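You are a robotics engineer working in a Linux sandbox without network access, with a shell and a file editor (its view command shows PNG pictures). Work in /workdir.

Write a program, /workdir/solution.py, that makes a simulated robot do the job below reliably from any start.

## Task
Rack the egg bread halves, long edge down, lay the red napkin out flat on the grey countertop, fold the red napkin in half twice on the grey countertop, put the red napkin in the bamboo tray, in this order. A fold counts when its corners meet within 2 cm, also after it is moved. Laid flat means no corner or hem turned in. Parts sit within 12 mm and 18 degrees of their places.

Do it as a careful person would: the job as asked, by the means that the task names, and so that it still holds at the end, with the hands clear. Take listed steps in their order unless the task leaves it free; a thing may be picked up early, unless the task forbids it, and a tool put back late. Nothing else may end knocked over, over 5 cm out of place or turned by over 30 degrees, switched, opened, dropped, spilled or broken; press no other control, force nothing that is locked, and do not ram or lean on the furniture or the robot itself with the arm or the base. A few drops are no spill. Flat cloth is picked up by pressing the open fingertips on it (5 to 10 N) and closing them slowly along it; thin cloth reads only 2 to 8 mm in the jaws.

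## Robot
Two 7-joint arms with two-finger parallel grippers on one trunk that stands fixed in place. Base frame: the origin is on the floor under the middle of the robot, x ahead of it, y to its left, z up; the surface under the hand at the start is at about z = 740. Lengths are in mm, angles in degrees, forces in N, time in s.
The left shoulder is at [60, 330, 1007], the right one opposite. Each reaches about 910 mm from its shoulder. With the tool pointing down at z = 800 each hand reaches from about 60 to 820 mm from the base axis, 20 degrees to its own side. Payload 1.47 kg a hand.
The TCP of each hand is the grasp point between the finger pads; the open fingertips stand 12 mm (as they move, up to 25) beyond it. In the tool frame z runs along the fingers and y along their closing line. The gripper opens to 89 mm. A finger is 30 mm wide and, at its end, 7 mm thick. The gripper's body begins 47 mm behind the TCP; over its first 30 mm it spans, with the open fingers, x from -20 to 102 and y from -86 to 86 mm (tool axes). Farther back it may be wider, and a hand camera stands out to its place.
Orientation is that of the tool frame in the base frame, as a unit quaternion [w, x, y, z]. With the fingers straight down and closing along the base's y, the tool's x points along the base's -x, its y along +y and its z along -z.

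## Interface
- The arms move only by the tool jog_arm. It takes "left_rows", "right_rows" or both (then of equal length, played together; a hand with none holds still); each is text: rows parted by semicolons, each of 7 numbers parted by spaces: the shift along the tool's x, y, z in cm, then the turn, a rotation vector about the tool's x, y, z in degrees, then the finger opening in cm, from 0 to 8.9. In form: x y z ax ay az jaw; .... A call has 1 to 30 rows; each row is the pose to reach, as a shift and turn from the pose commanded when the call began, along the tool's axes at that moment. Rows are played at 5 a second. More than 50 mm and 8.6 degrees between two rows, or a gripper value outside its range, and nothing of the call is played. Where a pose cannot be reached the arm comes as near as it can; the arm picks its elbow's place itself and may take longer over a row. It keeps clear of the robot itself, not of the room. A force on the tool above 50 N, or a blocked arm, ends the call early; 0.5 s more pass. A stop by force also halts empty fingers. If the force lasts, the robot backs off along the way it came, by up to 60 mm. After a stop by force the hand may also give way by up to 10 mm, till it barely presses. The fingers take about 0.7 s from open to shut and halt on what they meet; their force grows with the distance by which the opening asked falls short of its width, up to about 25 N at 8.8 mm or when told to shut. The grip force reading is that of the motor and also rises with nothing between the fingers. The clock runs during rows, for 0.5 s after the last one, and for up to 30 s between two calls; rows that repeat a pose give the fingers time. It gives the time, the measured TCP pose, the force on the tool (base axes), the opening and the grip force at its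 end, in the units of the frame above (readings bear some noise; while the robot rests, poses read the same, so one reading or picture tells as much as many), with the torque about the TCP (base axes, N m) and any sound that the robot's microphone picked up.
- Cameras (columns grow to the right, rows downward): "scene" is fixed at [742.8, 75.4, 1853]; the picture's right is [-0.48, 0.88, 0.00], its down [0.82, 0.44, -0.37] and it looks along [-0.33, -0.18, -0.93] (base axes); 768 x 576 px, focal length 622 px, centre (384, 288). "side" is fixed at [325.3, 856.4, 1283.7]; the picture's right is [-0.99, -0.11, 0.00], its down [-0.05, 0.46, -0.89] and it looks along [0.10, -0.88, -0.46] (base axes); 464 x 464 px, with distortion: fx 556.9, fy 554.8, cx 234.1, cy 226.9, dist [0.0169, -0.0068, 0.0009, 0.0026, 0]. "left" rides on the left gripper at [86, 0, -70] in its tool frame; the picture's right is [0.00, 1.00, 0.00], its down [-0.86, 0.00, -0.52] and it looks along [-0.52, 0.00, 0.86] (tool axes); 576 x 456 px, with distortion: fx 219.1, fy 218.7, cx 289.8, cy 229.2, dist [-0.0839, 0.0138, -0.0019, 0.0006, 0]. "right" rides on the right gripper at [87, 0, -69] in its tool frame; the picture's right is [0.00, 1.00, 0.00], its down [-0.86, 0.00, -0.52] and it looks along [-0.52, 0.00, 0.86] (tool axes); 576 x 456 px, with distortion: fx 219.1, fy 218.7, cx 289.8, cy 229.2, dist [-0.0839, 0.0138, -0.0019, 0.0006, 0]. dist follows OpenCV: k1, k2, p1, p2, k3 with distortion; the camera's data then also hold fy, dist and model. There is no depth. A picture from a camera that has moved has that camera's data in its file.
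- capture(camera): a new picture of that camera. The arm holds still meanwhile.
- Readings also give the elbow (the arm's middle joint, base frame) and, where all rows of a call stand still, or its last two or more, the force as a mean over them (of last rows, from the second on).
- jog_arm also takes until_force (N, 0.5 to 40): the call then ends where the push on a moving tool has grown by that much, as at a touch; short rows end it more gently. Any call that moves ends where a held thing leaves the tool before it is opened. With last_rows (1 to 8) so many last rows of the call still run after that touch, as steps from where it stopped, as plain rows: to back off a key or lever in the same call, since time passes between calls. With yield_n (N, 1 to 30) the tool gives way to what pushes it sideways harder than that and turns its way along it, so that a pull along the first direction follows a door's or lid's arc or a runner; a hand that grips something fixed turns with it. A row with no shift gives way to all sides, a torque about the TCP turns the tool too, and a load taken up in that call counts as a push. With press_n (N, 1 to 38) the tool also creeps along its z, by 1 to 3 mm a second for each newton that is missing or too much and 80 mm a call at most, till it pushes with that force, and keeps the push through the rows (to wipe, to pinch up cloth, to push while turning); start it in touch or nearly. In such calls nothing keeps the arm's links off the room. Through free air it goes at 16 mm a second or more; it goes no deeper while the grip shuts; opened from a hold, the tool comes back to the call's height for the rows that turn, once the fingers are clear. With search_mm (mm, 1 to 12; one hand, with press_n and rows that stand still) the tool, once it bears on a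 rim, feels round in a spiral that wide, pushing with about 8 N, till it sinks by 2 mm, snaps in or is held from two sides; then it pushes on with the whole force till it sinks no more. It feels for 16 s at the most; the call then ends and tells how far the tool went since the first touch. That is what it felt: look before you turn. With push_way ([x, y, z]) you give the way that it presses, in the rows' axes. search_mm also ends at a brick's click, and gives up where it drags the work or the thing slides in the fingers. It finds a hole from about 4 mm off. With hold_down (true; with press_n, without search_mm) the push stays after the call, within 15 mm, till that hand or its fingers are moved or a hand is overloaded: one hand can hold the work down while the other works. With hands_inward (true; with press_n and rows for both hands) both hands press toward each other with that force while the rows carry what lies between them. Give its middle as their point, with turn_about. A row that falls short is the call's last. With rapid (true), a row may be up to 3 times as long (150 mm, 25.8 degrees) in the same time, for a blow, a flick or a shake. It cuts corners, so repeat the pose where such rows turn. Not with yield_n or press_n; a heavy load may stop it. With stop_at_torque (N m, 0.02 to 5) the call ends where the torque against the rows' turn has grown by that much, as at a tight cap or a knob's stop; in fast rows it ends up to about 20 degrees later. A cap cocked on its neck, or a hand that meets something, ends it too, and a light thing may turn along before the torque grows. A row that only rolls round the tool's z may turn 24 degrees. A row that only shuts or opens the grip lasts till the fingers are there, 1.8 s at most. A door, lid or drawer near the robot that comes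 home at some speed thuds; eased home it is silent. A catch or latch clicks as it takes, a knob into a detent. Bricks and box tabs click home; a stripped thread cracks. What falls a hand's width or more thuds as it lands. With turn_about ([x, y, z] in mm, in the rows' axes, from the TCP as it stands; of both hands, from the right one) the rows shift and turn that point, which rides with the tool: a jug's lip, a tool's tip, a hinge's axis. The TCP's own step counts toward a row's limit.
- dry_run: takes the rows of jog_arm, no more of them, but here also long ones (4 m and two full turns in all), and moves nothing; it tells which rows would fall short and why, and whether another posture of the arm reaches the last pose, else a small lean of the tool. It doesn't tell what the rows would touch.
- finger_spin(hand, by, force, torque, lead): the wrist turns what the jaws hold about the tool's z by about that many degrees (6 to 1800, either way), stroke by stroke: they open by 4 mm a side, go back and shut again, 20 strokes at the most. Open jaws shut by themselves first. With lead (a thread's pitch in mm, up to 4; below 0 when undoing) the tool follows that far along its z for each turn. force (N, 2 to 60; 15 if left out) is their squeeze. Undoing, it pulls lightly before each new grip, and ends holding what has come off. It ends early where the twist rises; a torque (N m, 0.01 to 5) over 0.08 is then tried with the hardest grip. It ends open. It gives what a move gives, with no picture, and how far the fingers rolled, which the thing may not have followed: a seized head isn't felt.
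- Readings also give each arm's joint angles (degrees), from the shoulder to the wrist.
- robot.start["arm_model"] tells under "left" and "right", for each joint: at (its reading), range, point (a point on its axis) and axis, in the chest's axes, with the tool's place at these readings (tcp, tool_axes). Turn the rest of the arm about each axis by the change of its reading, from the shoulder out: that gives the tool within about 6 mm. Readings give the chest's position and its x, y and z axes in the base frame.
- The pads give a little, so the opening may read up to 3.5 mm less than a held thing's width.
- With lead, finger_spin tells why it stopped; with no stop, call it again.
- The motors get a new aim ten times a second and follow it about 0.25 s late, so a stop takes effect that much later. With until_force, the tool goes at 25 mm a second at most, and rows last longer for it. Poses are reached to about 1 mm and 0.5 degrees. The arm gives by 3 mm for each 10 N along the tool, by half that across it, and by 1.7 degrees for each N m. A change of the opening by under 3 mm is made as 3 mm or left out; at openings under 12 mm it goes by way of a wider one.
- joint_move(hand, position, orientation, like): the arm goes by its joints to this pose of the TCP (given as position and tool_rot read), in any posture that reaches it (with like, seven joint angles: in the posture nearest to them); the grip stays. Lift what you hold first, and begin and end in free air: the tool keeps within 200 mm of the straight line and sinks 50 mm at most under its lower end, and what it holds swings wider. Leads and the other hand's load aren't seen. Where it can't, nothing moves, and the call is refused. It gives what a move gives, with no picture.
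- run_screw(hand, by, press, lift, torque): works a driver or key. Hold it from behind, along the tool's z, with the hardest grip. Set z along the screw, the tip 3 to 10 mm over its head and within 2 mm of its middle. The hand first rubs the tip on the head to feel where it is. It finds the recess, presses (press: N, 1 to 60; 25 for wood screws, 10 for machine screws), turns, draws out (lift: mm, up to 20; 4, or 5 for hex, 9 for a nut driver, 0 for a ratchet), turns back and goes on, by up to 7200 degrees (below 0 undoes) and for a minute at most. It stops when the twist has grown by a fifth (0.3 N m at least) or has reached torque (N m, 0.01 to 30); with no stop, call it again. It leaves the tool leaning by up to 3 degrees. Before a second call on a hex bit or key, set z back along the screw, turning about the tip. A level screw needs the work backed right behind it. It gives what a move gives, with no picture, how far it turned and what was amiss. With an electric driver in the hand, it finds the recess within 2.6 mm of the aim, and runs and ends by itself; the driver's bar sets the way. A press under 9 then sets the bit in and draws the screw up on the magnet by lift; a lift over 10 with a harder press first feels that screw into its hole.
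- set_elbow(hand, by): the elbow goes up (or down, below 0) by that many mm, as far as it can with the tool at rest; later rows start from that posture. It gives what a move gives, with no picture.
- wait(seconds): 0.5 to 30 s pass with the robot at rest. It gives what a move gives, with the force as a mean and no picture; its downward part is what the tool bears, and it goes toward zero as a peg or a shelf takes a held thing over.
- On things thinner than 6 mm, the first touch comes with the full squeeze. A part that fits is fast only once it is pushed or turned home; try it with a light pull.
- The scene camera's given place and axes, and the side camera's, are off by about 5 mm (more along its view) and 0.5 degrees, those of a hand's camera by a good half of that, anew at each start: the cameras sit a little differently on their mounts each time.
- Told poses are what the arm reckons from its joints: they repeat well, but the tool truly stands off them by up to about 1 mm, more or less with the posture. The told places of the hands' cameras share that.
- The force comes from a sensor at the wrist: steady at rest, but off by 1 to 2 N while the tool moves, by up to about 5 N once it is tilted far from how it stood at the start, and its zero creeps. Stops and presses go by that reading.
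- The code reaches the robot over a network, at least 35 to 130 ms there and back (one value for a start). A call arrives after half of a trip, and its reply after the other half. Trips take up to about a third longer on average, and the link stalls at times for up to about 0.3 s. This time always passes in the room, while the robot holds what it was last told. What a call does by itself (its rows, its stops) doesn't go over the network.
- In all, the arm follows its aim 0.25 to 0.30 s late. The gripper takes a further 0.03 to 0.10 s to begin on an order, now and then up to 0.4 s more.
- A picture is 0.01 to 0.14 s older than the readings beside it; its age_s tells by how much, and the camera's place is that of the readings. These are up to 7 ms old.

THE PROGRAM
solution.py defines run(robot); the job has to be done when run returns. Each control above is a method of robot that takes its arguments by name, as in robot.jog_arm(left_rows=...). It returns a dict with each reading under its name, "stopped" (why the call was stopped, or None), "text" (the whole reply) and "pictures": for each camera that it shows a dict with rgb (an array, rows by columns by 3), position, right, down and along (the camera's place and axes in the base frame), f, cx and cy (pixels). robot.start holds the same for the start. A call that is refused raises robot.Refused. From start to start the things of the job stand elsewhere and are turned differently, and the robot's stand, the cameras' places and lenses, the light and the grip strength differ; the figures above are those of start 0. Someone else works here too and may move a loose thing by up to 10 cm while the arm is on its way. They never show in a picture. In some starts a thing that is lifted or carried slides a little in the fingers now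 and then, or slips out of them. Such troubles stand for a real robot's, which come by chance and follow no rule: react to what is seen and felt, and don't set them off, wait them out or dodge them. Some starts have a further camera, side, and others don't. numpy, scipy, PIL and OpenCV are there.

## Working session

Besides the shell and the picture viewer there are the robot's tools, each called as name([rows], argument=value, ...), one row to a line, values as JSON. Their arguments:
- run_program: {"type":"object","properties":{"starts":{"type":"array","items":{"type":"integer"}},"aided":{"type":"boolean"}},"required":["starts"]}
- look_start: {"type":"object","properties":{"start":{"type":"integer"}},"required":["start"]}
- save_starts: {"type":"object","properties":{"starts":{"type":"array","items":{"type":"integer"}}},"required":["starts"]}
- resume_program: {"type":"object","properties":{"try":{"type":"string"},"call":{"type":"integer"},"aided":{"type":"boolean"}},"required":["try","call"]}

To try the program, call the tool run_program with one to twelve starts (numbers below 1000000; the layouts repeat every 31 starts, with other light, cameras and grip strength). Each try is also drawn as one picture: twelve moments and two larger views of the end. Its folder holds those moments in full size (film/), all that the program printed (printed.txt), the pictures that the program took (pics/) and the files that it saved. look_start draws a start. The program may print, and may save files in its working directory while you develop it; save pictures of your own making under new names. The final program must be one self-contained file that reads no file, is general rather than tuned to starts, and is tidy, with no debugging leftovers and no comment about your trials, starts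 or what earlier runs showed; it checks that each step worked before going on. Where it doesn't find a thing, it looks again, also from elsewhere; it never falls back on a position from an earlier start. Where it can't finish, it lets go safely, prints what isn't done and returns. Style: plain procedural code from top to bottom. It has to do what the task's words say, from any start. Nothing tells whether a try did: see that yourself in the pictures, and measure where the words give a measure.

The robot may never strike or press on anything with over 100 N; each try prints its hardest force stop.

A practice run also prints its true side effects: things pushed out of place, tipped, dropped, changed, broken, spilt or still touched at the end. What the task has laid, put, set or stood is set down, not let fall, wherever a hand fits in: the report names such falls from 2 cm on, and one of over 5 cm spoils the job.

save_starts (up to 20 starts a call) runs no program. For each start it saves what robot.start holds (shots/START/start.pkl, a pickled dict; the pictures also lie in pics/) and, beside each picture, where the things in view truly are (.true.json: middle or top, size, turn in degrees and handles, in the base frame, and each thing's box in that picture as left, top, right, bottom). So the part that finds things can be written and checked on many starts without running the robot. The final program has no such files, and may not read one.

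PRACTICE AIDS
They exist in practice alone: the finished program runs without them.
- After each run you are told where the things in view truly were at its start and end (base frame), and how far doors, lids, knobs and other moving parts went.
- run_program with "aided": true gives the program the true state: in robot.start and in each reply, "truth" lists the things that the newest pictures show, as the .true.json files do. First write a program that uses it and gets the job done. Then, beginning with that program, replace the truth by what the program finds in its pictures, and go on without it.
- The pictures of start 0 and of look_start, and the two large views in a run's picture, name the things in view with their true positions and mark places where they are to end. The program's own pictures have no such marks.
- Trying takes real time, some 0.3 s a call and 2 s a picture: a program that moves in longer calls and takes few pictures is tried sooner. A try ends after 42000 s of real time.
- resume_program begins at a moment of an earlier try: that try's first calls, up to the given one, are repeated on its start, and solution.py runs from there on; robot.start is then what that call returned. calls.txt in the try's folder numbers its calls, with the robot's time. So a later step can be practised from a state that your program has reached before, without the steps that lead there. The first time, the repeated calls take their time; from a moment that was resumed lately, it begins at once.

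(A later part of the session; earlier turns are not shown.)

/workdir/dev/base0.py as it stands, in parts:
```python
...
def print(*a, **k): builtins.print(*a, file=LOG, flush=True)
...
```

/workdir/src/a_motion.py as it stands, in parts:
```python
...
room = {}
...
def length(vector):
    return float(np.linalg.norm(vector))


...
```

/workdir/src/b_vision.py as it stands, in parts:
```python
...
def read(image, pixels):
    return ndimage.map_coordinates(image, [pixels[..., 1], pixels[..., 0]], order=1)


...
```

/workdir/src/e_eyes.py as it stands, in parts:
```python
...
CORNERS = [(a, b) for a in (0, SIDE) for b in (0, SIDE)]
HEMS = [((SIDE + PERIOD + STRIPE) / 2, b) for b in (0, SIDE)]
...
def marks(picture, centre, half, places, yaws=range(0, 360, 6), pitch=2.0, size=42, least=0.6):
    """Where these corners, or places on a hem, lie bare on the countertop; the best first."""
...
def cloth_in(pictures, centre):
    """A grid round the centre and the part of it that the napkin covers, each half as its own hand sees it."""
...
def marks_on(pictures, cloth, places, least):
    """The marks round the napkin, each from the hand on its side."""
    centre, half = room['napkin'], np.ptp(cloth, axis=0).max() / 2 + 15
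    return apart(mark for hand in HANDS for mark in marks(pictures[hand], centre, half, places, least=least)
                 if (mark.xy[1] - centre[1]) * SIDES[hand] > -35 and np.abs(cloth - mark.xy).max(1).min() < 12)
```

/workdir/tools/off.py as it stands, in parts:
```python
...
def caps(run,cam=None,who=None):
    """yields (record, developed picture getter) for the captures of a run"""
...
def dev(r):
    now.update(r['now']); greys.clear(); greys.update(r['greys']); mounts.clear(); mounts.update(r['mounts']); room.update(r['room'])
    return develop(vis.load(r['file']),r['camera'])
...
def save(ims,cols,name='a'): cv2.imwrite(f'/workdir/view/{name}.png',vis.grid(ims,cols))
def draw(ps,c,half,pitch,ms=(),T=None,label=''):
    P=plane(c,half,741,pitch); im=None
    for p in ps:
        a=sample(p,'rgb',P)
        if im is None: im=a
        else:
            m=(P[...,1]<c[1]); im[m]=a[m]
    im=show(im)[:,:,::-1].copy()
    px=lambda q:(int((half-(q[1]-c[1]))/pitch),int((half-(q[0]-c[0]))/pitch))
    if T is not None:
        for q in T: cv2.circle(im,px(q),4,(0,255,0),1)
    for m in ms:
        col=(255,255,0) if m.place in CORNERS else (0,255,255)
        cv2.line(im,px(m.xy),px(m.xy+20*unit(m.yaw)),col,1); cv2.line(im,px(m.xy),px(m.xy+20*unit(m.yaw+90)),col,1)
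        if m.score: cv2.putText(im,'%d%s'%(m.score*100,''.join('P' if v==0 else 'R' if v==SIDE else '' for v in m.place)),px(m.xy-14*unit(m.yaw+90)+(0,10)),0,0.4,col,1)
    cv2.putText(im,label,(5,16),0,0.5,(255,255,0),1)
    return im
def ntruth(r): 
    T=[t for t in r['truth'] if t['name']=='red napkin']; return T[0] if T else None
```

run_program(starts=[1,2,3,5,7,10,14,16,20,25,8,11], aided=true)

```text
start 1: the program ran to its end; ended at 154 s after 73 calls; force stops 0; side effects: none; picture: runs/028_start1/film.png
truly, at the start (base frame, mm): toast rack middle [621.0, -436.0, 761.0], turned 73.0 degrees; egg bread half middle [324.0, -228.0, 748.0], turned 98.0 degrees; egg bread half middle [421.0, -214.0, 748.0], turned -92.0 degrees; egg bread half middle [563.0, -163.0, 748.0], turned -90.0 degrees; egg bread half middle [652.0, -291.0, 748.0], turned -59.0 degrees; red napkin middle [562.0, 29.0, 755.0], its own corners [[536.0, -14.0, 741.0], [471.0, -16.0, 756.0], [493.0, 132.0, 741.0], [649.0, 20.0, 741.0]], 32% lying open; grey countertop top [598.0, 203.0, 740.0], turned 90.0 degrees; napkin tray top [400.0, -410.0, 745.0], turned -90.0 degrees; bamboo tray middle [400.0, -410.0, 755.0], turned -90.0 degrees
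truly, at the end (base frame, mm): toast rack middle [621.0, -436.0, 761.0], turned 73.0 degrees; egg bread half middle [324.0, -228.0, 748.0], turned 98.0 degrees; egg bread half middle [421.0, -214.0, 748.0], turned -92.0 degrees; egg bread half middle [563.0, -163.0, 748.0], turned -90.0 degrees; egg bread half middle [652.0, -291.0, 748.0], turned -59.0 degrees; red napkin middle [522.0, 67.0, 741.0], its own corners [[358.0, -85.0, 744.0], [358.0, 218.0, 741.0], [679.0, 217.0, 741.0], [687.0, -99.0, 741.0]], 96% lying open; grey countertop top [598.0, 203.0, 740.0], turned 90.0 degrees; napkin tray top [400.0, -410.0, 745.0], turned -90.0 degrees
view 0.32 0.32 [82] [[536,-14,741],[471,-16,756],[493,132,741],[649,20,741]]
  pair 1 1 [[516.0, 126.0], [664.0, 60.0]]
  grips 2.3 2.0
  gap 163 204
view 0.79 0.82 [89, 82] [[399,-56,743],[397,221,741],[689,192,741],[637,-84,741]]
  pair 1 1 [[416.0, 207.0], [676.0, 53.0]]
  grips 2.0 1.7
  gap 301 310
view 0.77 0.8 [89, 75] [[378,113,746],[681,246,741],[649,-19,741],[532,-139,741]]
  pair -1 2 [[661.0, 232.0], [399.0, 112.0]]
  grips 2.3 2.0
  gap 276 274
view 0.96 0.98 [88, 77] [[358,-85,744],[358,218,741],[679,217,741],[687,-99,741]]
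variant 22 0 False

start 2: the program ran to its end; ended at 103 s after 49 calls; force stops 0; side effects: none; picture: runs/028_start2/film.png
truly, at the start (base frame, mm): toast rack middle [723.0, -414.0, 761.0], turned 27.0 degrees; egg bread half middle [360.0, -208.0, 748.0], turned 59.0 degrees; egg bread half middle [456.0, -247.0, 748.0], turned 84.0 degrees; egg bread half middle [708.0, -230.0, 748.0], turned -76.0 degrees; egg bread half middle [554.0, -209.0, 748.0], turned 19.0 degrees; red napkin middle [571.0, -47.0, 754.0], its own corners [[523.0, -76.0, 740.0], [475.0, -7.0, 741.0], [631.0, 27.0, 747.0], [643.0, -168.0, 741.0]], 36% lying open; grey countertop top [648.0, 153.0, 740.0], turned 90.0 degrees; napkin tray top [496.0, -434.0, 745.0], turned -86.0 degrees; bamboo tray middle [496.0, -434.0, 755.0], turned -86.0 degrees
truly, at the end (base frame, mm): toast rack middle [723.0, -414.0, 761.0], turned 27.0 degrees; egg bread half middle [360.0, -208.0, 748.0], turned 59.0 degrees; egg bread half middle [456.0, -247.0, 748.0], turned 84.0 degrees; egg bread half middle [708.0, -230.0, 748.0], turned -76.0 degrees; egg bread half middle [554.0, -209.0, 748.0], turned 19.0 degrees; red napkin middle [564.0, 75.0, 741.0], its own corners [[731.0, -96.0, 743.0], [396.0, -85.0, 741.0], [404.0, 247.0, 741.0], [731.0, 236.0, 741.0]], 98% lying open; grey countertop top [648.0, 153.0, 740.0], turned 90.0 degrees; napkin tray top [496.0, -434.0, 745.0], turned -86.0 degrees
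view 0.36 0.37 [87] [[523,-76,740],[475,-7,741],[631,27,747],[643,-168,741]]
  pair 1 1 [[683.0, 24.0], [651.0, -135.0]]
  grips 2.0 2.0
  gap 147 153
view 0.7 0.72 [88, 86] [[408,-55,746],[456,169,741],[695,151,741],[735,-55,741]]
  pair 1 2 [[704.0, -43.0], [439.0, -46.0]]
  grips 2.0 2.0
  gap 242 239
view 0.98 1.01 [91, 89, 89, 88] [[731,-96,743],[396,-85,741],[404,247,741],[731,236,741]]
variant 32 1 True

start 3: the program ran to its end; ended at 162 s after 72 calls; force stops 0; side effects: none; picture: runs/028_start3/film.png
truly, at the start (base frame, mm): toast rack middle [643.0, -430.0, 761.0], turned 127.0 degrees; egg bread half middle [313.0, -189.0, 748.0], turned -99.0 degrees; egg bread half middle [408.0, -180.0, 748.0], turned -85.0 degrees; egg bread half middle [528.0, -209.0, 748.0], turned -68.0 degrees; egg bread half middle [773.0, -177.0, 748.0], turned -26.0 degrees; red napkin middle [534.0, -13.0, 755.0], its own corners [[507.0, -57.0, 741.0], [440.0, -12.0, 755.0], [468.0, 53.0, 741.0], [662.0, -64.0, 741.0]], 30% lying open; grey countertop top [598.0, 203.0, 740.0], turned 90.0 degrees; napkin tray top [420.0, -406.0, 745.0], turned -88.0 degrees; bamboo tray middle [420.0, -406.0, 755.0], turned -88.0 degrees
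truly, at the end (base frame, mm): toast rack middle [643.0, -430.0, 761.0], turned 127.0 degrees; egg bread half middle [313.0, -189.0, 748.0], turned -99.0 degrees; egg bread half middle [408.0, -180.0, 748.0], turned -85.0 degrees; egg bread half middle [528.0, -209.0, 748.0], turned -68.0 degrees; egg bread half middle [773.0, -177.0, 748.0], turned -26.0 degrees; red napkin middle [360.0, 199.0, 756.0], its own corners [[407.0, 223.0, 758.0], [382.0, 156.0, 741.0], [350.0, 213.0, 741.0], [318.0, 226.0, 741.0]], 16% lying open; grey countertop top [598.0, 203.0, 740.0], turned 90.0 degrees; napkin tray top [420.0, -406.0, 745.0], turned -88.0 degrees
view 0.3 0.3 [89] [[507,-57,741],[440,-12,755],[468,53,741],[662,-64,741]]
  pair 1 1 [[509.0, 57.0], [648.0, -25.0]]
  grips 3.5 3.5
  gap 161 237
view 0.78 0.79 [91, 87, 78] [[370,-32,751],[464,210,785],[693,230,741],[690,-94,741]]
  pair 1 2 [[647.0, -77.0], [408.0, -29.0]]
  grips 4.8 2.0
  gap 230 222
view 0.81 0.82 [89, 88] [[699,-84,741],[369,-85,741],[418,199,741],[691,151,741]]
  pair 1 2 [[654.0, -77.0], [411.0, -70.0]]
  grips 6.0 0.8
view 0.16 0.15 [] [[407,223,758],[382,156,741],[350,213,741],[318,226,741]]
variant 42 0 False

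start 5: the program ran to its end; ended at 146 s after 74 calls; force stops 0; side effects: none; picture: runs/028_start5/film.png
truly, at the start (base frame, mm): toast rack middle [616.0, -468.0, 761.0], turned 153.0 degrees; egg bread half middle [291.0, -273.0, 748.0], turned -6.0 degrees; egg bread half middle [304.0, -159.0, 748.0], turned -178.0 degrees; egg bread half middle [506.0, -291.0, 748.0], turned -176.0 degrees; egg bread half middle [687.0, -311.0, 748.0], turned 112.0 degrees; red napkin middle [478.0, -71.0, 757.0], its own corners [[436.0, -106.0, 741.0], [381.0, -45.0, 750.0], [435.0, 17.0, 741.0], [585.0, -148.0, 741.0]], 32% lying open; grey countertop top [548.0, 153.0, 740.0], turned 90.0 degrees; napkin tray top [369.0, -458.0, 745.0], turned -91.0 degrees; bamboo tray middle [369.0, -458.0, 755.0], turned -91.0 degrees
truly, at the end (base frame, mm): toast rack middle [616.0, -468.0, 761.0], turned 153.0 degrees; egg bread half middle [291.0, -273.0, 748.0], turned -6.0 degrees; egg bread half middle [304.0, -159.0, 748.0], turned -178.0 degrees; egg bread half middle [506.0, -291.0, 748.0], turned -176.0 degrees; egg bread half middle [687.0, -311.0, 748.0], turned 112.0 degrees; red napkin middle [515.0, 70.0, 741.0], its own corners [[347.0, -96.0, 741.0], [351.0, 237.0, 742.0], [683.0, 232.0, 741.0], [674.0, -75.0, 741.0]], 100% lying open; grey countertop top [548.0, 153.0, 740.0], turned 90.0 degrees; napkin tray top [369.0, -458.0, 745.0], turned -91.0 degrees
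view 0.32 0.32 [88, 86] [[436,-106,741],[381,-45,750],[435,17,741],[585,-148,741]]
  pair 1 2 [[458.0, 12.0], [577.0, -126.0]]
  grips 2.4 2.0
  gap 182 274
view 0.85 0.87 [89, 88] [[357,-35,747],[448,284,741],[685,230,741],[677,-78,741]]
  pair -1 2 [[454.0, 261.0], [374.0, -18.0]]
  grips 2.0 2.0
  gap 279 274
view 0.98 1.02 [85, 80, 77] [[347,-93,741],[358,228,741],[687,231,741],[678,-100,744]]
  pair 1 2 [[674.0, 213.0], [672.0, -80.0]]
  grips 2.0 2.0
  gap 275 272
view 1.0 1.02 [87, 85, 79] [[347,-96,741],[351,237,742],[683,232,741],[674,-75,741]]
variant 22 1 False

start 7: the program ran to its end; ended at 99 s after 49 calls; force stops 0; side effects: none; picture: runs/028_start7/film.png
truly, at the start (base frame, mm): toast rack middle [823.0, -426.0, 761.0], turned 41.0 degrees; egg bread half middle [359.0, -239.0, 748.0], turned -83.0 degrees; egg bread half middle [472.0, -265.0, 748.0], turned -86.0 degrees; egg bread half middle [754.0, -176.0, 748.0], turned 57.0 degrees; egg bread half middle [576.0, -264.0, 748.0], turned -101.0 degrees; red napkin middle [531.0, -44.0, 757.0], its own corners [[488.0, -86.0, 741.0], [437.0, 0.0, 755.0], [553.0, 21.0, 741.0], [614.0, -151.0, 741.0]], 33% lying open; grey countertop top [648.0, 153.0, 740.0], turned 90.0 degrees; napkin tray top [458.0, -453.0, 745.0], turned -90.0 degrees; bamboo tray middle [458.0, -453.0, 755.0], turned -90.0 degrees
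truly, at the end (base frame, mm): toast rack middle [823.0, -426.0, 761.0], turned 41.0 degrees; egg bread half middle [359.0, -239.0, 748.0], turned -83.0 degrees; egg bread half middle [472.0, -265.0, 748.0], turned -86.0 degrees; egg bread half middle [754.0, -176.0, 748.0], turned 57.0 degrees; egg bread half middle [576.0, -264.0, 748.0], turned -101.0 degrees; red napkin middle [535.0, 78.0, 741.0], its own corners [[700.0, -96.0, 744.0], [368.0, -79.0, 744.0], [377.0, 253.0, 741.0], [703.0, 238.0, 741.0]], 98% lying open; grey countertop top [648.0, 153.0, 740.0], turned 90.0 degrees; napkin tray top [458.0, -453.0, 745.0], turned -90.0 degrees
view 0.33 0.33 [89, 74] [[488,-86,741],[437,0,755],[553,21,741],[614,-151,741]]
  pair 1 0 [[630.0, 13.0], [614.0, -127.0]]
  grips 2.0 2.0
  gap 130 136
view 0.55 0.57 [88, 78, 76] [[384,-20,747],[405,130,741],[608,120,741],[708,-15,741]]
  pair 1 2 [[683.0, -5.0], [416.0, -14.0]]
  grips 2.0 2.0
  gap 245 239
view 0.98 1.01 [90, 89, 89, 85] [[700,-96,744],[368,-79,744],[377,253,741],[703,238,741]]
variant 32 0 True

start 10: the program ran to its end; ended at 164 s after 89 calls; force stops 0; side effects: none; picture: runs/028_start10/film.png
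truly, at the start (base frame, mm): toast rack middle [804.0, -589.0, 761.0], turned 140.0 degrees; egg bread half middle [385.0, -418.0, 748.0], turned 98.0 degrees; egg bread half middle [464.0, -395.0, 748.0], turned -88.0 degrees; egg bread half middle [544.0, -447.0, 748.0], turned -75.0 degrees; egg bread half middle [775.0, -396.0, 748.0], turned 89.0 degrees; red napkin middle [585.0, -252.0, 754.0], its own corners [[555.0, -289.0, 741.0], [491.0, -232.0, 744.0], [554.0, -147.0, 741.0], [716.0, -321.0, 741.0]], 36% lying open; grey countertop top [648.0, -47.0, 740.0], turned 90.0 degrees; napkin tray top [450.0, -660.0, 745.0], turned -90.0 degrees; bamboo tray middle [450.0, -660.0, 755.0], turned -90.0 degrees
truly, at the end (base frame, mm): toast rack middle [804.0, -589.0, 761.0], turned 140.0 degrees; egg bread half middle [385.0, -418.0, 748.0], turned 98.0 degrees; egg bread half middle [464.0, -395.0, 748.0], turned -88.0 degrees; egg bread half middle [544.0, -447.0, 748.0], turned -75.0 degrees; egg bread half middle [775.0, -396.0, 748.0], turned 89.0 degrees; red napkin middle [675.0, 70.0, 753.0], its own corners [[711.0, 147.0, 756.0], [610.0, 13.0, 742.0], [623.0, -37.0, 758.0], [765.0, 31.0, 741.0]], 24% lying open; grey countertop top [648.0, -47.0, 740.0], turned 90.0 degrees; napkin tray top [450.0, -660.0, 745.0], turned -90.0 degrees
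view 0.36 0.37 [89] [[555,-289,741],[491,-232,744],[554,-147,741],[716,-321,741]]
  pair 1 1 [[614.0, -133.0], [709.0, -279.0]]
  grips 1.1 2.0
view 0.19 0.19 [76] [[304,-38,609],[386,61,741],[474,1,741],[381,-58,759]]
  one hand right [319. -52.]
view 0.28 0.28 [85, 83, 77] [[450,127,754],[453,89,741],[598,108,747],[543,208,741]]
  pair -1 1 [[430.0, 242.0], [555.0, 108.0]]
  grips 1.5 4.4
view 0.24 0.24 [77] [[711,147,756],[610,13,742],[623,-37,758],[765,31,741]]
variant 42 1 False

start 14: the program ran to its end; ended at 144 s after 81 calls; force stops 0; side effects: none; picture: runs/028_start14/film.png
truly, at the start (base frame, mm): toast rack middle [720.0, -510.0, 761.0], turned 109.0 degrees; egg bread half middle [408.0, -196.0, 748.0], turned -106.0 degrees; egg bread half middle [471.0, -319.0, 748.0], turned -91.0 degrees; egg bread half middle [556.0, -340.0, 748.0], turned -64.0 degrees; egg bread half middle [776.0, -282.0, 748.0], turned -122.0 degrees; red napkin middle [622.0, -168.0, 760.0], its own corners [[588.0, -197.0, 740.0], [532.0, -127.0, 745.0], [662.0, -79.0, 774.0], [733.0, -246.0, 749.0]], 24% lying open; grey countertop top [648.0, 53.0, 740.0], turned 90.0 degrees; napkin tray top [466.0, -557.0, 745.0], turned -95.0 degrees; bamboo tray middle [466.0, -557.0, 755.0], turned -95.0 degrees
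truly, at the end (base frame, mm): toast rack middle [720.0, -510.0, 761.0], turned 109.0 degrees; egg bread half middle [408.0, -196.0, 748.0], turned -106.0 degrees; egg bread half middle [471.0, -319.0, 748.0], turned -91.0 degrees; egg bread half middle [556.0, -340.0, 748.0], turned -64.0 degrees; egg bread half middle [776.0, -282.0, 748.0], turned -122.0 degrees; red napkin middle [566.0, 72.0, 748.0], its own corners [[339.0, 69.0, 741.0], [580.0, 11.0, 742.0], [658.0, 40.0, 741.0], [594.0, 160.0, 752.0]], 57% lying open; grey countertop top [648.0, 53.0, 740.0], turned 90.0 degrees; napkin tray top [466.0, -557.0, 745.0], turned -95.0 degrees
view 0.24 0.24 [79] [[588,-197,740],[532,-127,745],[662,-79,774],[733,-246,749]]
  one hand right [ 731. -223.]
view 0.39 0.41 [] [[472,49,741],[444,-14,741],[519,114,743],[499,254,752]]
  one hand left [556.  87.]
view 0.27 0.28 [] [[483,-59,754],[522,-23,744],[492,-53,741],[536,56,752]]
  pair 1 0 [[540.0, 24.0], [520.0, -125.0]]
  grips 1.9 1.9
  gap 148 142
view 0.57 0.58 [83] [[339,69,741],[580,11,742],[658,40,741],[594,160,752]]
variant 22 0 False

start 16: the program ran to its end; ended at 144 s after 85 calls; force stops 0; side effects: none; picture: runs/028_start16/film.png
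truly, at the start (base frame, mm): toast rack middle [684.0, -419.0, 761.0], turned -52.0 degrees; egg bread half middle [257.0, -259.0, 748.0], turned -157.0 degrees; egg bread half middle [353.0, -220.0, 748.0], turned -92.0 degrees; egg bread half middle [436.0, -233.0, 748.0], turned -83.0 degrees; egg bread half middle [647.0, -223.0, 748.0], turned 65.0 degrees; red napkin middle [443.0, 1.0, 761.0], its own corners [[414.0, -40.0, 741.0], [382.0, 42.0, 789.0], [391.0, 67.0, 751.0], [532.0, -49.0, 741.0]], 24% lying open; grey countertop top [548.0, 153.0, 740.0], turned 90.0 degrees; napkin tray top [340.0, -452.0, 745.0], turned -84.0 degrees; bamboo tray middle [340.0, -452.0, 755.0], turned -84.0 degrees
truly, at the end (base frame, mm): toast rack middle [684.0, -419.0, 761.0], turned -52.0 degrees; egg bread half middle [257.0, -259.0, 748.0], turned -157.0 degrees; egg bread half middle [353.0, -220.0, 748.0], turned -92.0 degrees; egg bread half middle [436.0, -233.0, 748.0], turned -83.0 degrees; egg bread half middle [647.0, -223.0, 748.0], turned 65.0 degrees; red napkin middle [465.0, 24.0, 748.0], its own corners [[438.0, 244.0, 742.0], [459.0, 6.0, 745.0], [482.0, -122.0, 749.0], [520.0, 84.0, 742.0]], 42% lying open; grey countertop top [548.0, 153.0, 740.0], turned 90.0 degrees; napkin tray top [340.0, -452.0, 745.0], turned -84.0 degrees
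view 0.24 0.24 [87, 75] [[414,-40,741],[382,42,789],[391,67,751],[532,-49,741]]
  one hand right [517. -20.]
view 0.38 0.39 [75] [[501,39,742],[395,-37,741],[523,19,741],[500,272,742]]
  one hand left [453.  28.]
view 0.31 0.32 [] [[445,-116,741],[474,-28,740],[514,200,741],[456,168,744]]
  one hand left [512. 185.]
view 0.42 0.42 [86] [[438,244,742],[459,6,745],[482,-122,749],[520,84,742]]
variant 32 1 False

start 20: the program ran to its end; ended at 163 s after 82 calls; force stops 0; side effects: none; picture: runs/028_start20/film.png
truly, at the start (base frame, mm): toast rack middle [785.0, -358.0, 761.0], turned 85.0 degrees; egg bread half middle [404.0, -177.0, 748.0], turned 154.0 degrees; egg bread half middle [662.0, -407.0, 748.0], turned -94.0 degrees; egg bread half middle [720.0, -227.0, 748.0], turned -69.0 degrees; egg bread half middle [583.0, -195.0, 748.0], turned 95.0 degrees; red napkin middle [584.0, 16.0, 758.0], its own corners [[530.0, -11.0, 741.0], [502.0, 70.0, 743.0], [597.0, 100.0, 757.0], [670.0, -79.0, 741.0]], 24% lying open; grey countertop top [698.0, 203.0, 740.0], turned 90.0 degrees; napkin tray top [500.0, -410.0, 745.0], turned -90.0 degrees; bamboo tray middle [500.0, -410.0, 755.0], turned -90.0 degrees
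truly, at the end (base frame, mm): toast rack middle [785.0, -358.0, 761.0], turned 85.0 degrees; egg bread half middle [404.0, -177.0, 748.0], turned 154.0 degrees; egg bread half middle [662.0, -407.0, 748.0], turned -94.0 degrees; egg bread half middle [720.0, -227.0, 748.0], turned -69.0 degrees; egg bread half middle [583.0, -195.0, 748.0], turned 95.0 degrees; red napkin middle [518.0, 55.0, 747.0], its own corners [[719.0, -29.0, 754.0], [401.0, -103.0, 741.0], [452.0, 200.0, 741.0], [567.0, 154.0, 741.0]], 58% lying open; grey countertop top [698.0, 203.0, 740.0], turned 90.0 degrees; napkin tray top [500.0, -410.0, 745.0], turned -90.0 degrees; bamboo tray middle [500.0, -410.0, 755.0], turned -90.0 degrees
view 0.24 0.24 [86] [[530,-11,741],[502,70,743],[597,100,757],[670,-79,741]]
  one hand right [683. -41.]
view 0.41 0.41 [89, 77] [[496,58,743],[475,104,742],[624,350,741],[568,299,741]]
  pair 1 2 [[599.0, 314.0], [513.0, 96.0]]
  grips 1.2 2.0
  gap 233 310
view 0.47 0.47 [82, 75] [[699,-145,741],[533,43,773],[694,272,741],[670,171,741]]
  pair -1 2 [[669.0, 236.0], [560.0, 70.0]]
  grips 2.0 3.5
  gap 197 221
view 0.58 0.59 [90, 87, 75] [[719,-29,754],[401,-103,741],[452,200,741],[567,154,741]]
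variant 42 0 False

start 25: the program ran to its end; ended at 139 s after 83 calls; force stops 0; side effects: none; picture: runs/028_start25/film.png
truly, at the start (base frame, mm): toast rack middle [585.0, -844.0, 761.0], turned 97.0 degrees; egg bread half middle [271.0, -542.0, 748.0], turned -81.0 degrees; egg bread half middle [351.0, -627.0, 748.0], turned -88.0 degrees; egg bread half middle [762.0, -501.0, 748.0], turned -46.0 degrees; egg bread half middle [536.0, -639.0, 748.0], turned 30.0 degrees; red napkin middle [470.0, -406.0, 757.0], its own corners [[414.0, -424.0, 741.0], [382.0, -362.0, 757.0], [480.0, -279.0, 741.0], [555.0, -511.0, 741.0]], 34% lying open; grey countertop top [548.0, -248.0, 740.0], turned 90.0 degrees; napkin tray top [328.0, -866.0, 745.0], turned -91.0 degrees; bamboo tray middle [328.0, -866.0, 755.0], turned -91.0 degrees
truly, at the end (base frame, mm): toast rack middle [585.0, -844.0, 761.0], turned 97.0 degrees; egg bread half middle [271.0, -542.0, 748.0], turned -81.0 degrees; egg bread half middle [351.0, -627.0, 748.0], turned -88.0 degrees; egg bread half middle [762.0, -501.0, 748.0], turned -46.0 degrees; egg bread half middle [536.0, -639.0, 748.0], turned 30.0 degrees; red napkin middle [586.0, 81.0, 745.0], its own corners [[514.0, 77.0, 741.0], [591.0, -89.0, 763.0], [397.0, 86.0, 751.0], [564.0, 238.0, 741.0]], 54% lying open; grey countertop top [548.0, -248.0, 740.0], turned 90.0 degrees; napkin tray top [328.0, -866.0, 745.0], turned -91.0 degrees
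view 0.34 0.35 [86, 84] [[414,-424,741],[382,-362,757],[480,-279,741],[555,-511,741]]
  pair 1 2 [[493.0, -299.0], [553.0, -487.0]]
view 0.35 0.36 [] [[413,-424,741],[382,-362,757],[469,-286,753],[558,-522,741]]
  one hand right [ 565. -474.]
view 0.36 0.36 [76] [[479,13,753],[365,-1,741],[493,67,741],[492,253,742]]
  pair 1 0 [[492.0, 222.0], [402.0, -2.0]]
  grips 8.1 1.6
  gap 242 246
view 0.54 0.57 [80] [[514,77,741],[591,-89,763],[397,86,751],[564,238,741]]
variant 22 1 False

start 8: the program ran to its end; ended at 149 s after 80 calls; force stops 0; side effects: none; picture: runs/028_start8/film.png
truly, at the start (base frame, mm): toast rack middle [612.0, -381.0, 761.0], turned -178.0 degrees; egg bread half middle [331.0, -206.0, 748.0], turned 166.0 degrees; egg bread half middle [459.0, -200.0, 748.0], turned -136.0 degrees; egg bread half middle [738.0, -155.0, 748.0], turned 156.0 degrees; egg bread half middle [580.0, -207.0, 748.0], turned 5.0 degrees; red napkin middle [557.0, 8.0, 757.0], its own corners [[520.0, -33.0, 740.0], [456.0, 17.0, 741.0], [509.0, 130.0, 741.0], [670.0, -21.0, 741.0]], 30% lying open; grey countertop top [598.0, 203.0, 740.0], turned 90.0 degrees; napkin tray top [397.0, -398.0, 745.0], turned -94.0 degrees; bamboo tray middle [397.0, -398.0, 755.0], turned -94.0 degrees
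truly, at the end (base frame, mm): toast rack middle [612.0, -381.0, 761.0], turned -178.0 degrees; egg bread half middle [331.0, -206.0, 748.0], turned 166.0 degrees; egg bread half middle [456.0, -213.0, 748.0], turned -138.0 degrees; egg bread half middle [738.0, -155.0, 748.0], turned 156.0 degrees; egg bread half middle [580.0, -207.0, 748.0], turned 5.0 degrees; red napkin middle [504.0, 85.0, 744.0], its own corners [[691.0, 209.0, 741.0], [357.0, 228.0, 742.0], [346.0, -70.0, 741.0], [580.0, 149.0, 743.0]], 66% lying open; grey countertop top [598.0, 203.0, 740.0], turned 90.0 degrees; napkin tray top [397.0, -398.0, 745.0], turned -94.0 degrees; bamboo tray middle [397.0, -398.0, 755.0], turned -94.0 degrees
view 0.3 0.29 [88] [[520,-33,740],[456,17,741],[509,130,741],[670,-21,741]]
  one hand left [516.  97.]
view 0.33 0.34 [80, 79] [[509,206,741],[446,110,741],[454,-127,741],[493,140,742]]
  pair 1 1 [[531.0, 181.0], [521.0, -107.0]]
  grips 1.6 1.9
  gap 286 308
view 0.48 0.49 [88, 86] [[654,264,744],[464,23,743],[648,-173,745],[581,127,745]]
  pair -1 2 [[495.0, 9.0], [648.0, -139.0]]
  grips 1.9 1.9
  gap 209 226
view 0.66 0.66 [87, 87] [[691,209,741],[357,228,742],[346,-70,741],[580,149,743]]
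variant 32 0 False

start 11: the program ran to its end; ended at 137 s after 70 calls; force stops 0; side effects: none; picture: runs/028_start11/film.png
truly, at the start (base frame, mm): toast rack middle [762.0, -439.0, 761.0], turned -61.0 degrees; egg bread half middle [372.0, -214.0, 748.0], turned 120.0 degrees; egg bread half middle [464.0, -220.0, 748.0], turned -91.0 degrees; egg bread half middle [567.0, -245.0, 748.0], turned 159.0 degrees; egg bread half middle [775.0, -256.0, 748.0], turned -46.0 degrees; red napkin middle [613.0, -35.0, 757.0], its own corners [[579.0, -70.0, 741.0], [512.0, -23.0, 756.0], [633.0, 73.0, 742.0], [723.0, -106.0, 743.0]], 34% lying open; grey countertop top [648.0, 153.0, 740.0], turned 90.0 degrees; napkin tray top [460.0, -450.0, 745.0], turned -93.0 degrees; bamboo tray middle [460.0, -450.0, 755.0], turned -93.0 degrees
truly, at the end (base frame, mm): toast rack middle [762.0, -439.0, 761.0], turned -61.0 degrees; egg bread half middle [372.0, -214.0, 748.0], turned 120.0 degrees; egg bread half middle [464.0, -220.0, 748.0], turned -91.0 degrees; egg bread half middle [567.0, -245.0, 748.0], turned 159.0 degrees; egg bread half middle [775.0, -256.0, 748.0], turned -46.0 degrees; red napkin middle [543.0, 79.0, 741.0], its own corners [[377.0, -83.0, 748.0], [386.0, 248.0, 741.0], [715.0, 236.0, 741.0], [701.0, -92.0, 745.0]], 97% lying open; grey countertop top [648.0, 153.0, 740.0], turned 90.0 degrees; napkin tray top [460.0, -450.0, 745.0], turned -93.0 degrees
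view 0.34 0.35 [84] [[579,-70,741],[512,-23,756],[633,73,742],[723,-106,743]]
  pair 1 1 [[668.0, 87.0], [721.0, -67.0]]
  grips 2.0 1.6
  gap 162 188
view 0.83 0.86 [88, 87] [[393,-93,749],[378,235,741],[678,132,741],[690,-46,743]]
  pair -1 2 [[393.0, 194.0], [403.0, -54.0]]
  grips 1.6 1.6
  gap 249 258
view 0.94 0.98 [88, 81] [[362,-96,746],[368,228,741],[687,235,741],[677,-92,743]]
  pair 1 2 [[674.0, 195.0], [672.0, -55.0]]
  grips 1.6 0.8
  gap 250 256
view 0.97 1.0 [89, 88, 85, 82] [[377,-83,748],[386,248,741],[715,236,741],[701,-92,745]]
variant 42 1 True
```

```bash
cd /workdir; cat > tools/views.py <<'E'
exec(open('/workdir/tools/off.py').read())
run=sys.argv[1]; starts=sys.argv[2].split(','); cols=int(sys.argv[3]); pitch=float(sys.argv[4]) if len(sys.argv)>4 else 1.6
ims=[]
for n in starts:
    R=caps(f'{run}_start{n}',who='view_napkin'); row=[]
    for a,b in zip(R[::2],R[1::2]):
        ps={r['camera']:dev(r) for r in (a,b)}; c=np.array(a['room']['napkin']); T=ntruth(b) or ntruth(a)
        pts,cl=cloth_in(ps,c); ms=[]
        if cl is not None:
            cloth=pts[cl][:,:2]; room['napkin']=(cloth.min(0)+cloth.max(0))/2
            if length(room['napkin']-c)>=45: continue
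            ms=marks_on(ps,cloth,CORNERS,0.74)+[m._replace(score=0) for m in marks_on(ps,cloth,HEMS,0.8)]
        row.append(draw([ps['left'],ps['right']],c,210,pitch,ms,T and T['own_corners'],f'{n}'))
    ims+=(row+[0*row[0]]*cols)[:cols] if cols>0 else row[cols:]
save(ims,int(sys.argv[5]) if len(sys.argv)>5 else abs(cols))
E
sed -i "s/        cv2.putText(im,'%d%s'/        if m.score: cv2.putText(im,'%d%s'/" tools/off.py
python3 tools/views.py 028 1,2,3,5,7,11,8,20 4 1.75 8; grep -n "STOP" runs/028_start{3,10,25}/log.txt | grep -v "grown\|touch" | cut -c1-330 | head
```

```text
runs/028_start3/log.txt:19:16 385s t=46.5 tauten jog until_force=2.5 |l [390,229,1139] y0 l0,-0 F[0.0,-2.0,0.0] j2.5/28.2 q7=19 STOP stopped in row 25 (left hand): the force on the tool changed by as much as was asked; the 
runs/028_start3/log.txt:44:37 778s t=96.8 tauten jog until_force=2.5 |l [387,184,1093] y0 l-2,1 F[0.0,-2.8,0.3] j2.0/28.1 q7=18 STOP stopped in row 3 (left hand): the force on the tool changed by as much as was asked; the c
runs/028_start3/log.txt:67:56 1083s t=139.5 follow jog  |l [391,193,1096] y-0 l0,-0 F[0.2,0.0,0.3] j2.0/27.5 q7=17 |r [389,-52,1100] y0 l0,-0 F[-0.2,-0.2,-0.2] j0.0/22.8 q7=40 STOP stopped in row 17 (right hand): the held thing left the tool; the commanded pose is now th
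runs/028_start10/log.txt:17:14 193s t=30.7 follow jog  |l [396,157,1138] y-0 l-0,-0 F[-0.2,-0.1,0.1] j0.0/18.7 q7=26 |r [401,-15,1141] y-0 l0,-0 F[0.0,0.4,-0.2] j2.0/22.7 q7=43 STOP stopped in row 18 (left hand): the held thing left the tool; the commanded pose is now the
runs/028_start25/log.txt:47:43 513s t=75.8 let_go jog until_force=4 |r [483,280,778] y-25 l-4,-7 F[-0.3,-0.1,1.6] j2.0/23.9 q7=88 STOP stopped in row 5 (right hand): the force on the tool changed by as much as was asked; the 
runs/028_start25/log.txt:78:71 901s t=118.5 tauten jog until_force=2.5 |l [391,200,1141] y-0 l0,0 F[-0.2,-3.2,0.1] j2.9/4.9 q7=21 STOP stopped in row 5 (left hand): the force on the tool changed by as much as was asked; the c
```

View /workdir/view/a.png

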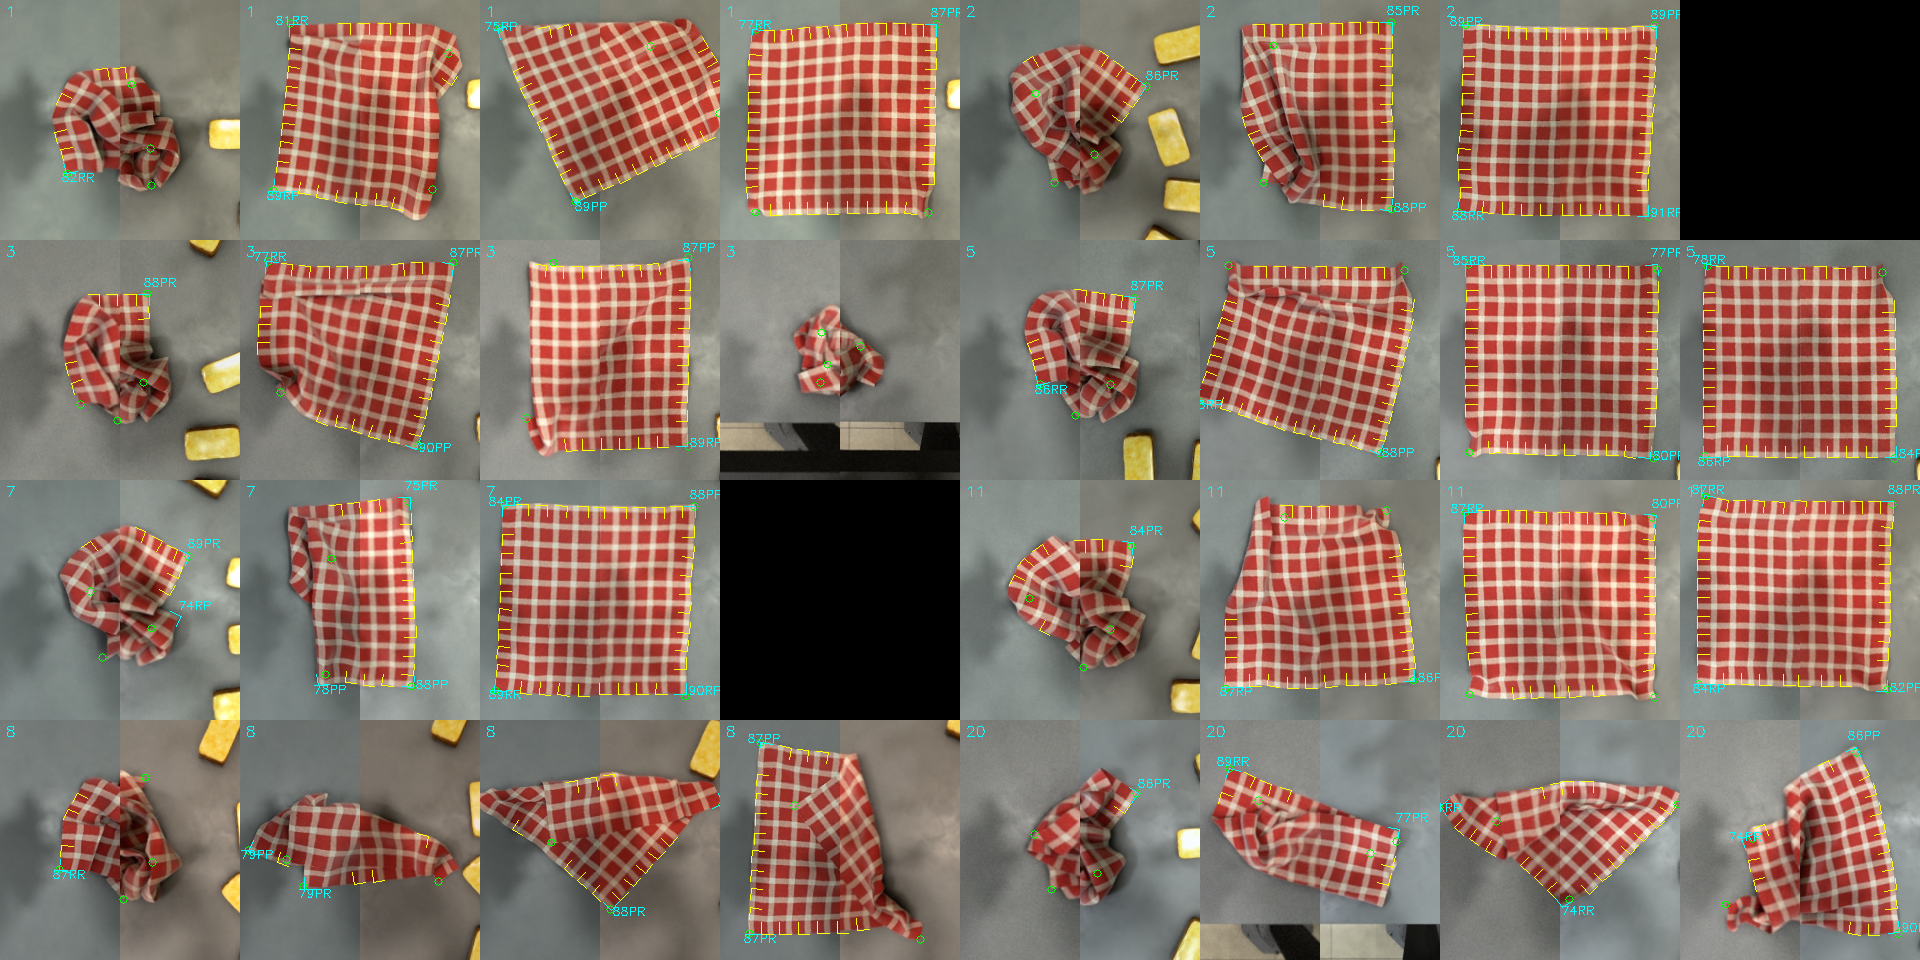

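```bash
cd /workdir; cat > /tmp/t.py <<'E'
exec(open('/workdir/tools/off.py').read())
ims=[]
for n,ks in ((1,[-1]),(2,[-1]),(5,[-2,-1]),(7,[-1]),(11,[-2,-1])):
    R=caps(f'028_start{n}',who='view_napkin'); Q=list(zip(R[::2],R[1::2]))
    for k in ks:
        ps={r['camera']:dev(r) for r in Q[k]}; T=ntruth(Q[k][1])
        for q in T['own_corners']:
            p=ps['left' if q[1]>70 else 'right']; ms=marks(p,np.array(q[:2]),14,CORNERS,least=0.5)[:1]
            if ms and ms[0].score>0.885: continue
            ims.append(draw([p],q[:2],50,0.5,[m._replace(score=0) for m in ms],[q],f'{n} z{q[2]:.0f} s{ms[0].score if ms else 0:.2f}'))
save(ims,7)
E
python3 /tmp/t.py; sed -n 7,22p runs/028_start25/log.txt | cut -c1-260
```

```text
7 45s t=None view_napkin cap camera=right nap [[414,-424,741],[382,-362,757],[480,-279,741],[555,-511,741]] 0.34
## view 0.34 0.35 [86, 84] [[414,-424,741],[382,-362,757],[480,-279,741],[555,-511,741]]
##   pair 1 2 [[493.0, -299.0], [553.0, -487.0]]
8 57s t=17.0 flatten jog  |l [495,-291,878] y72 l6,19 F[0.2,0.5,0.0] j40.0/0.0 q7=115 |r [554,-488,875] y-30 l0,0 F[-0.4,-0.1,0.1] j39.6/0.1 q7=13
9 60s t=18.1 gather jog  |l [497,-292,797] y72 l6,19 F[-0.2,0.2,0.4] j40.0/0.1 q7=112 |r [552,-487,794] y-30 l0,0 F[-0.4,0.0,-0.4] j39.6/0.1 q7=14
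10 66s t=19.1 gather jog  |l [495,-291,772] y72 l6,19 F[0.5,0.3,0.0] j40.0/0.1 q7=111 |r [553,-488,767] y-30 l0,0 F[-0.3,0.3,0.2] j39.6/0.1 q7=14
11 76s t=20.3 gather jog press_n=7 |l [496,-294,768] y72 l6,19 F[0.1,3.1,6.4] j40.4/1.2 q7=112 |r [554,-488,765] y-30 l-0,0 F[-1.4,0.7,6.7] j40.0/1.2 q7=14
12 104s t=22.6 gather jog press_n=7 |l [495,-296,768] y71 l6,19 F[-0.3,1.7,6.8] j0.0/19.7 q7=111 |r [554,-489,766] y-31 l-0,-0 F[-0.2,0.3,6.3] j2.3/4.4 q7=14
13 123s t=24.2 gather jog  |l [495,-294,768] y71 l6,19 F[-0.2,-0.3,2.7] j0.0/19.8 q7=111 |r [553,-488,766] y-31 l-0,-0 F[0.4,0.0,2.6] j2.3/4.5 q7=14
14 141s t=25.6 squeeze jog  |r [553,-488,766] y-31 l-0,-0 F[0.1,0.0,2.9] j2.0/24.2 q7=14
15 156s t=26.9 gather jog  |l [495,-290,794] y72 l6,19 F[0.4,0.1,-0.2] j40.0/0.0 q7=112
16 166s t=27.9 gather jog  |l [495,-291,771] y72 l6,19 F[0.1,0.1,0.0] j40.0/0.0 q7=112
17 178s t=29.1 gather jog press_n=7 |l [496,-293,768] y72 l6,19 F[-0.2,2.6,5.0] j40.4/1.5 q7=112
18 206s t=31.7 gather jog press_n=7 |l [494,-295,768] y71 l6,19 F[-2.4,2.1,6.9] j0.0/19.8 q7=111
19 223s t=33.3 gather jog  |l [495,-293,768] y71 l6,19 F[0.0,0.1,2.5] j0.0/20.0 q7=111
20 234s t=34.3 let_go jog  |r [553,-487,800] y-31 l0,0 F[-0.2,-0.1,-0.2] j2.0/23.8 q7=14
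```

View /workdir/view/a.png

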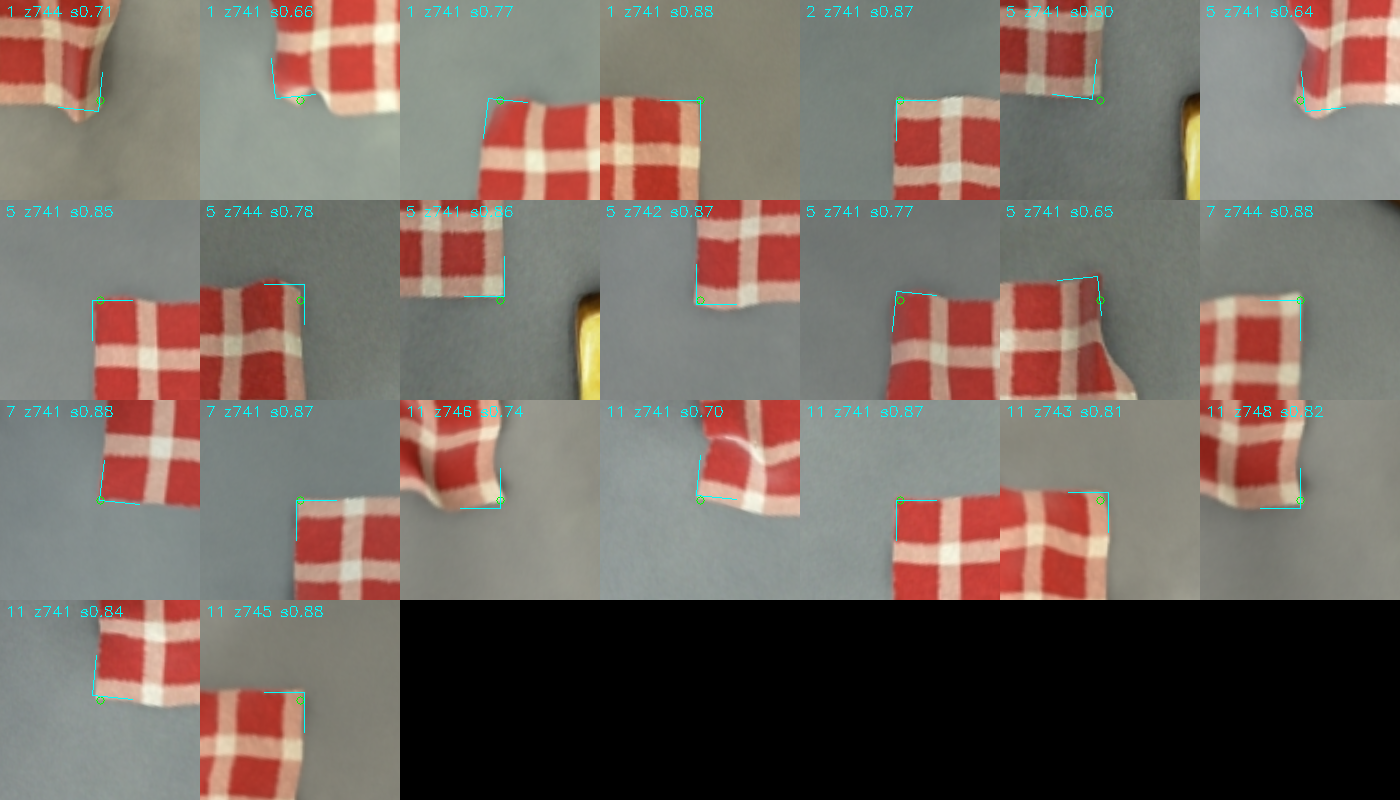

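```bash
cd /workdir; cat > /tmp/t.py <<'E'
exec(open('/workdir/tools/off.py').read())
ims=[]
for n in (186,217,248,279,310,341):
    t=open(f'/workdir/runs/023_start{n}/printed.txt').read().split('\n')
    print(n,[l[:330] for l in t if l.startswith('FOLD2')])
for n in (186,248,310,341):
    fs=[f for f in sorted(glob.glob(f'/workdir/runs/023_start{n}/pics/*.png')) if '/000_' not in f]
    for f in [fs[k] for k in (5,6,7,9,10,12,14) if k<len(fs)]:
        im=cv2.imread(f); h,w=im.shape[:2]
        if 'side' in f: im=im[60:400,20:360]
        else: im=im[0:400,88:488]
        ims.append(cv2.resize(im,(270,270),interpolation=cv2.INTER_AREA))
save(ims,7)
E
python3 /tmp/t.py
```

```text
186 ['FOLD2 6 [3.1, 2.8, 19.8] [[533,-39,741],[536,224,741],[535,227,741],[533,-36,745]][[531,-18,741],[536,210,741],[535,206,743],[531,-14,744]][[561,-72,789],[558,-73,786],[554,-62,790],[559,-82,794]] spread 13 [[571,62,741],[563,60,741],[562,71,741],[566,65,744]]']
217 ['FOLD2 7 [2.1, 2.9, 26.8] [[508,-71,741],[518,236,741],[515,240,741],[515,-60,744]][[524,-46,741],[519,234,741],[530,215,741],[525,-29,743]][[537,208,768],[498,221,741],[522,219,769],[540,200,781]] spread 59 [[538,92,741],[522,127,741],[548,88,742],[545,73,741]]']
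248 ['FOLD2 8 [2.0, 2.5, 22.7] [[524,-53,741],[519,256,741],[516,255,742],[521,-49,748]][[526,-47,741],[522,252,741],[528,230,741],[525,-31,748]][[533,-78,751],[538,-63,750],[540,-63,772],[537,-79,770]] spread 37 [[541,12,741],[538,17,741],[550,48,741],[542,30,750]]']
279 ['FOLD2 9 [2.8, 3.6, 28.5] [[538,-40,741],[536,224,741],[533,229,741],[539,-34,744]][[539,-15,741],[541,206,741],[538,206,742],[540,-10,744]][[558,215,788],[557,216,787],[554,217,787],[554,207,792]] spread 13 [[569,64,743],[571,64,744],[569,67,744],[569,54,742]]']
310 ['FOLD2 10 [2.0, 12.0, 26.9] [[576,-13,741],[486,236,741],[552,214,741],[470,-62,741]][[574,2,741],[487,221,742],[553,196,741],[476,-47,741]][[559,-80,795],[510,-42,750],[555,-56,801],[455,-75,770]] spread 113 [[580,88,742],[479,64,742],[568,89,743],[477,41,748]]']
341 ['FOLD2 11 [2.9, 2.9, 21.2] [[538,-46,741],[540,231,741],[537,231,742],[539,-41,744]][[540,-31,741],[542,223,741],[537,218,742],[541,-14,742]][[543,204,771],[543,212,771],[537,215,780],[549,197,790]] spread 21 [[553,87,741],[553,89,742],[548,82,743],[556,68,742]]']
```

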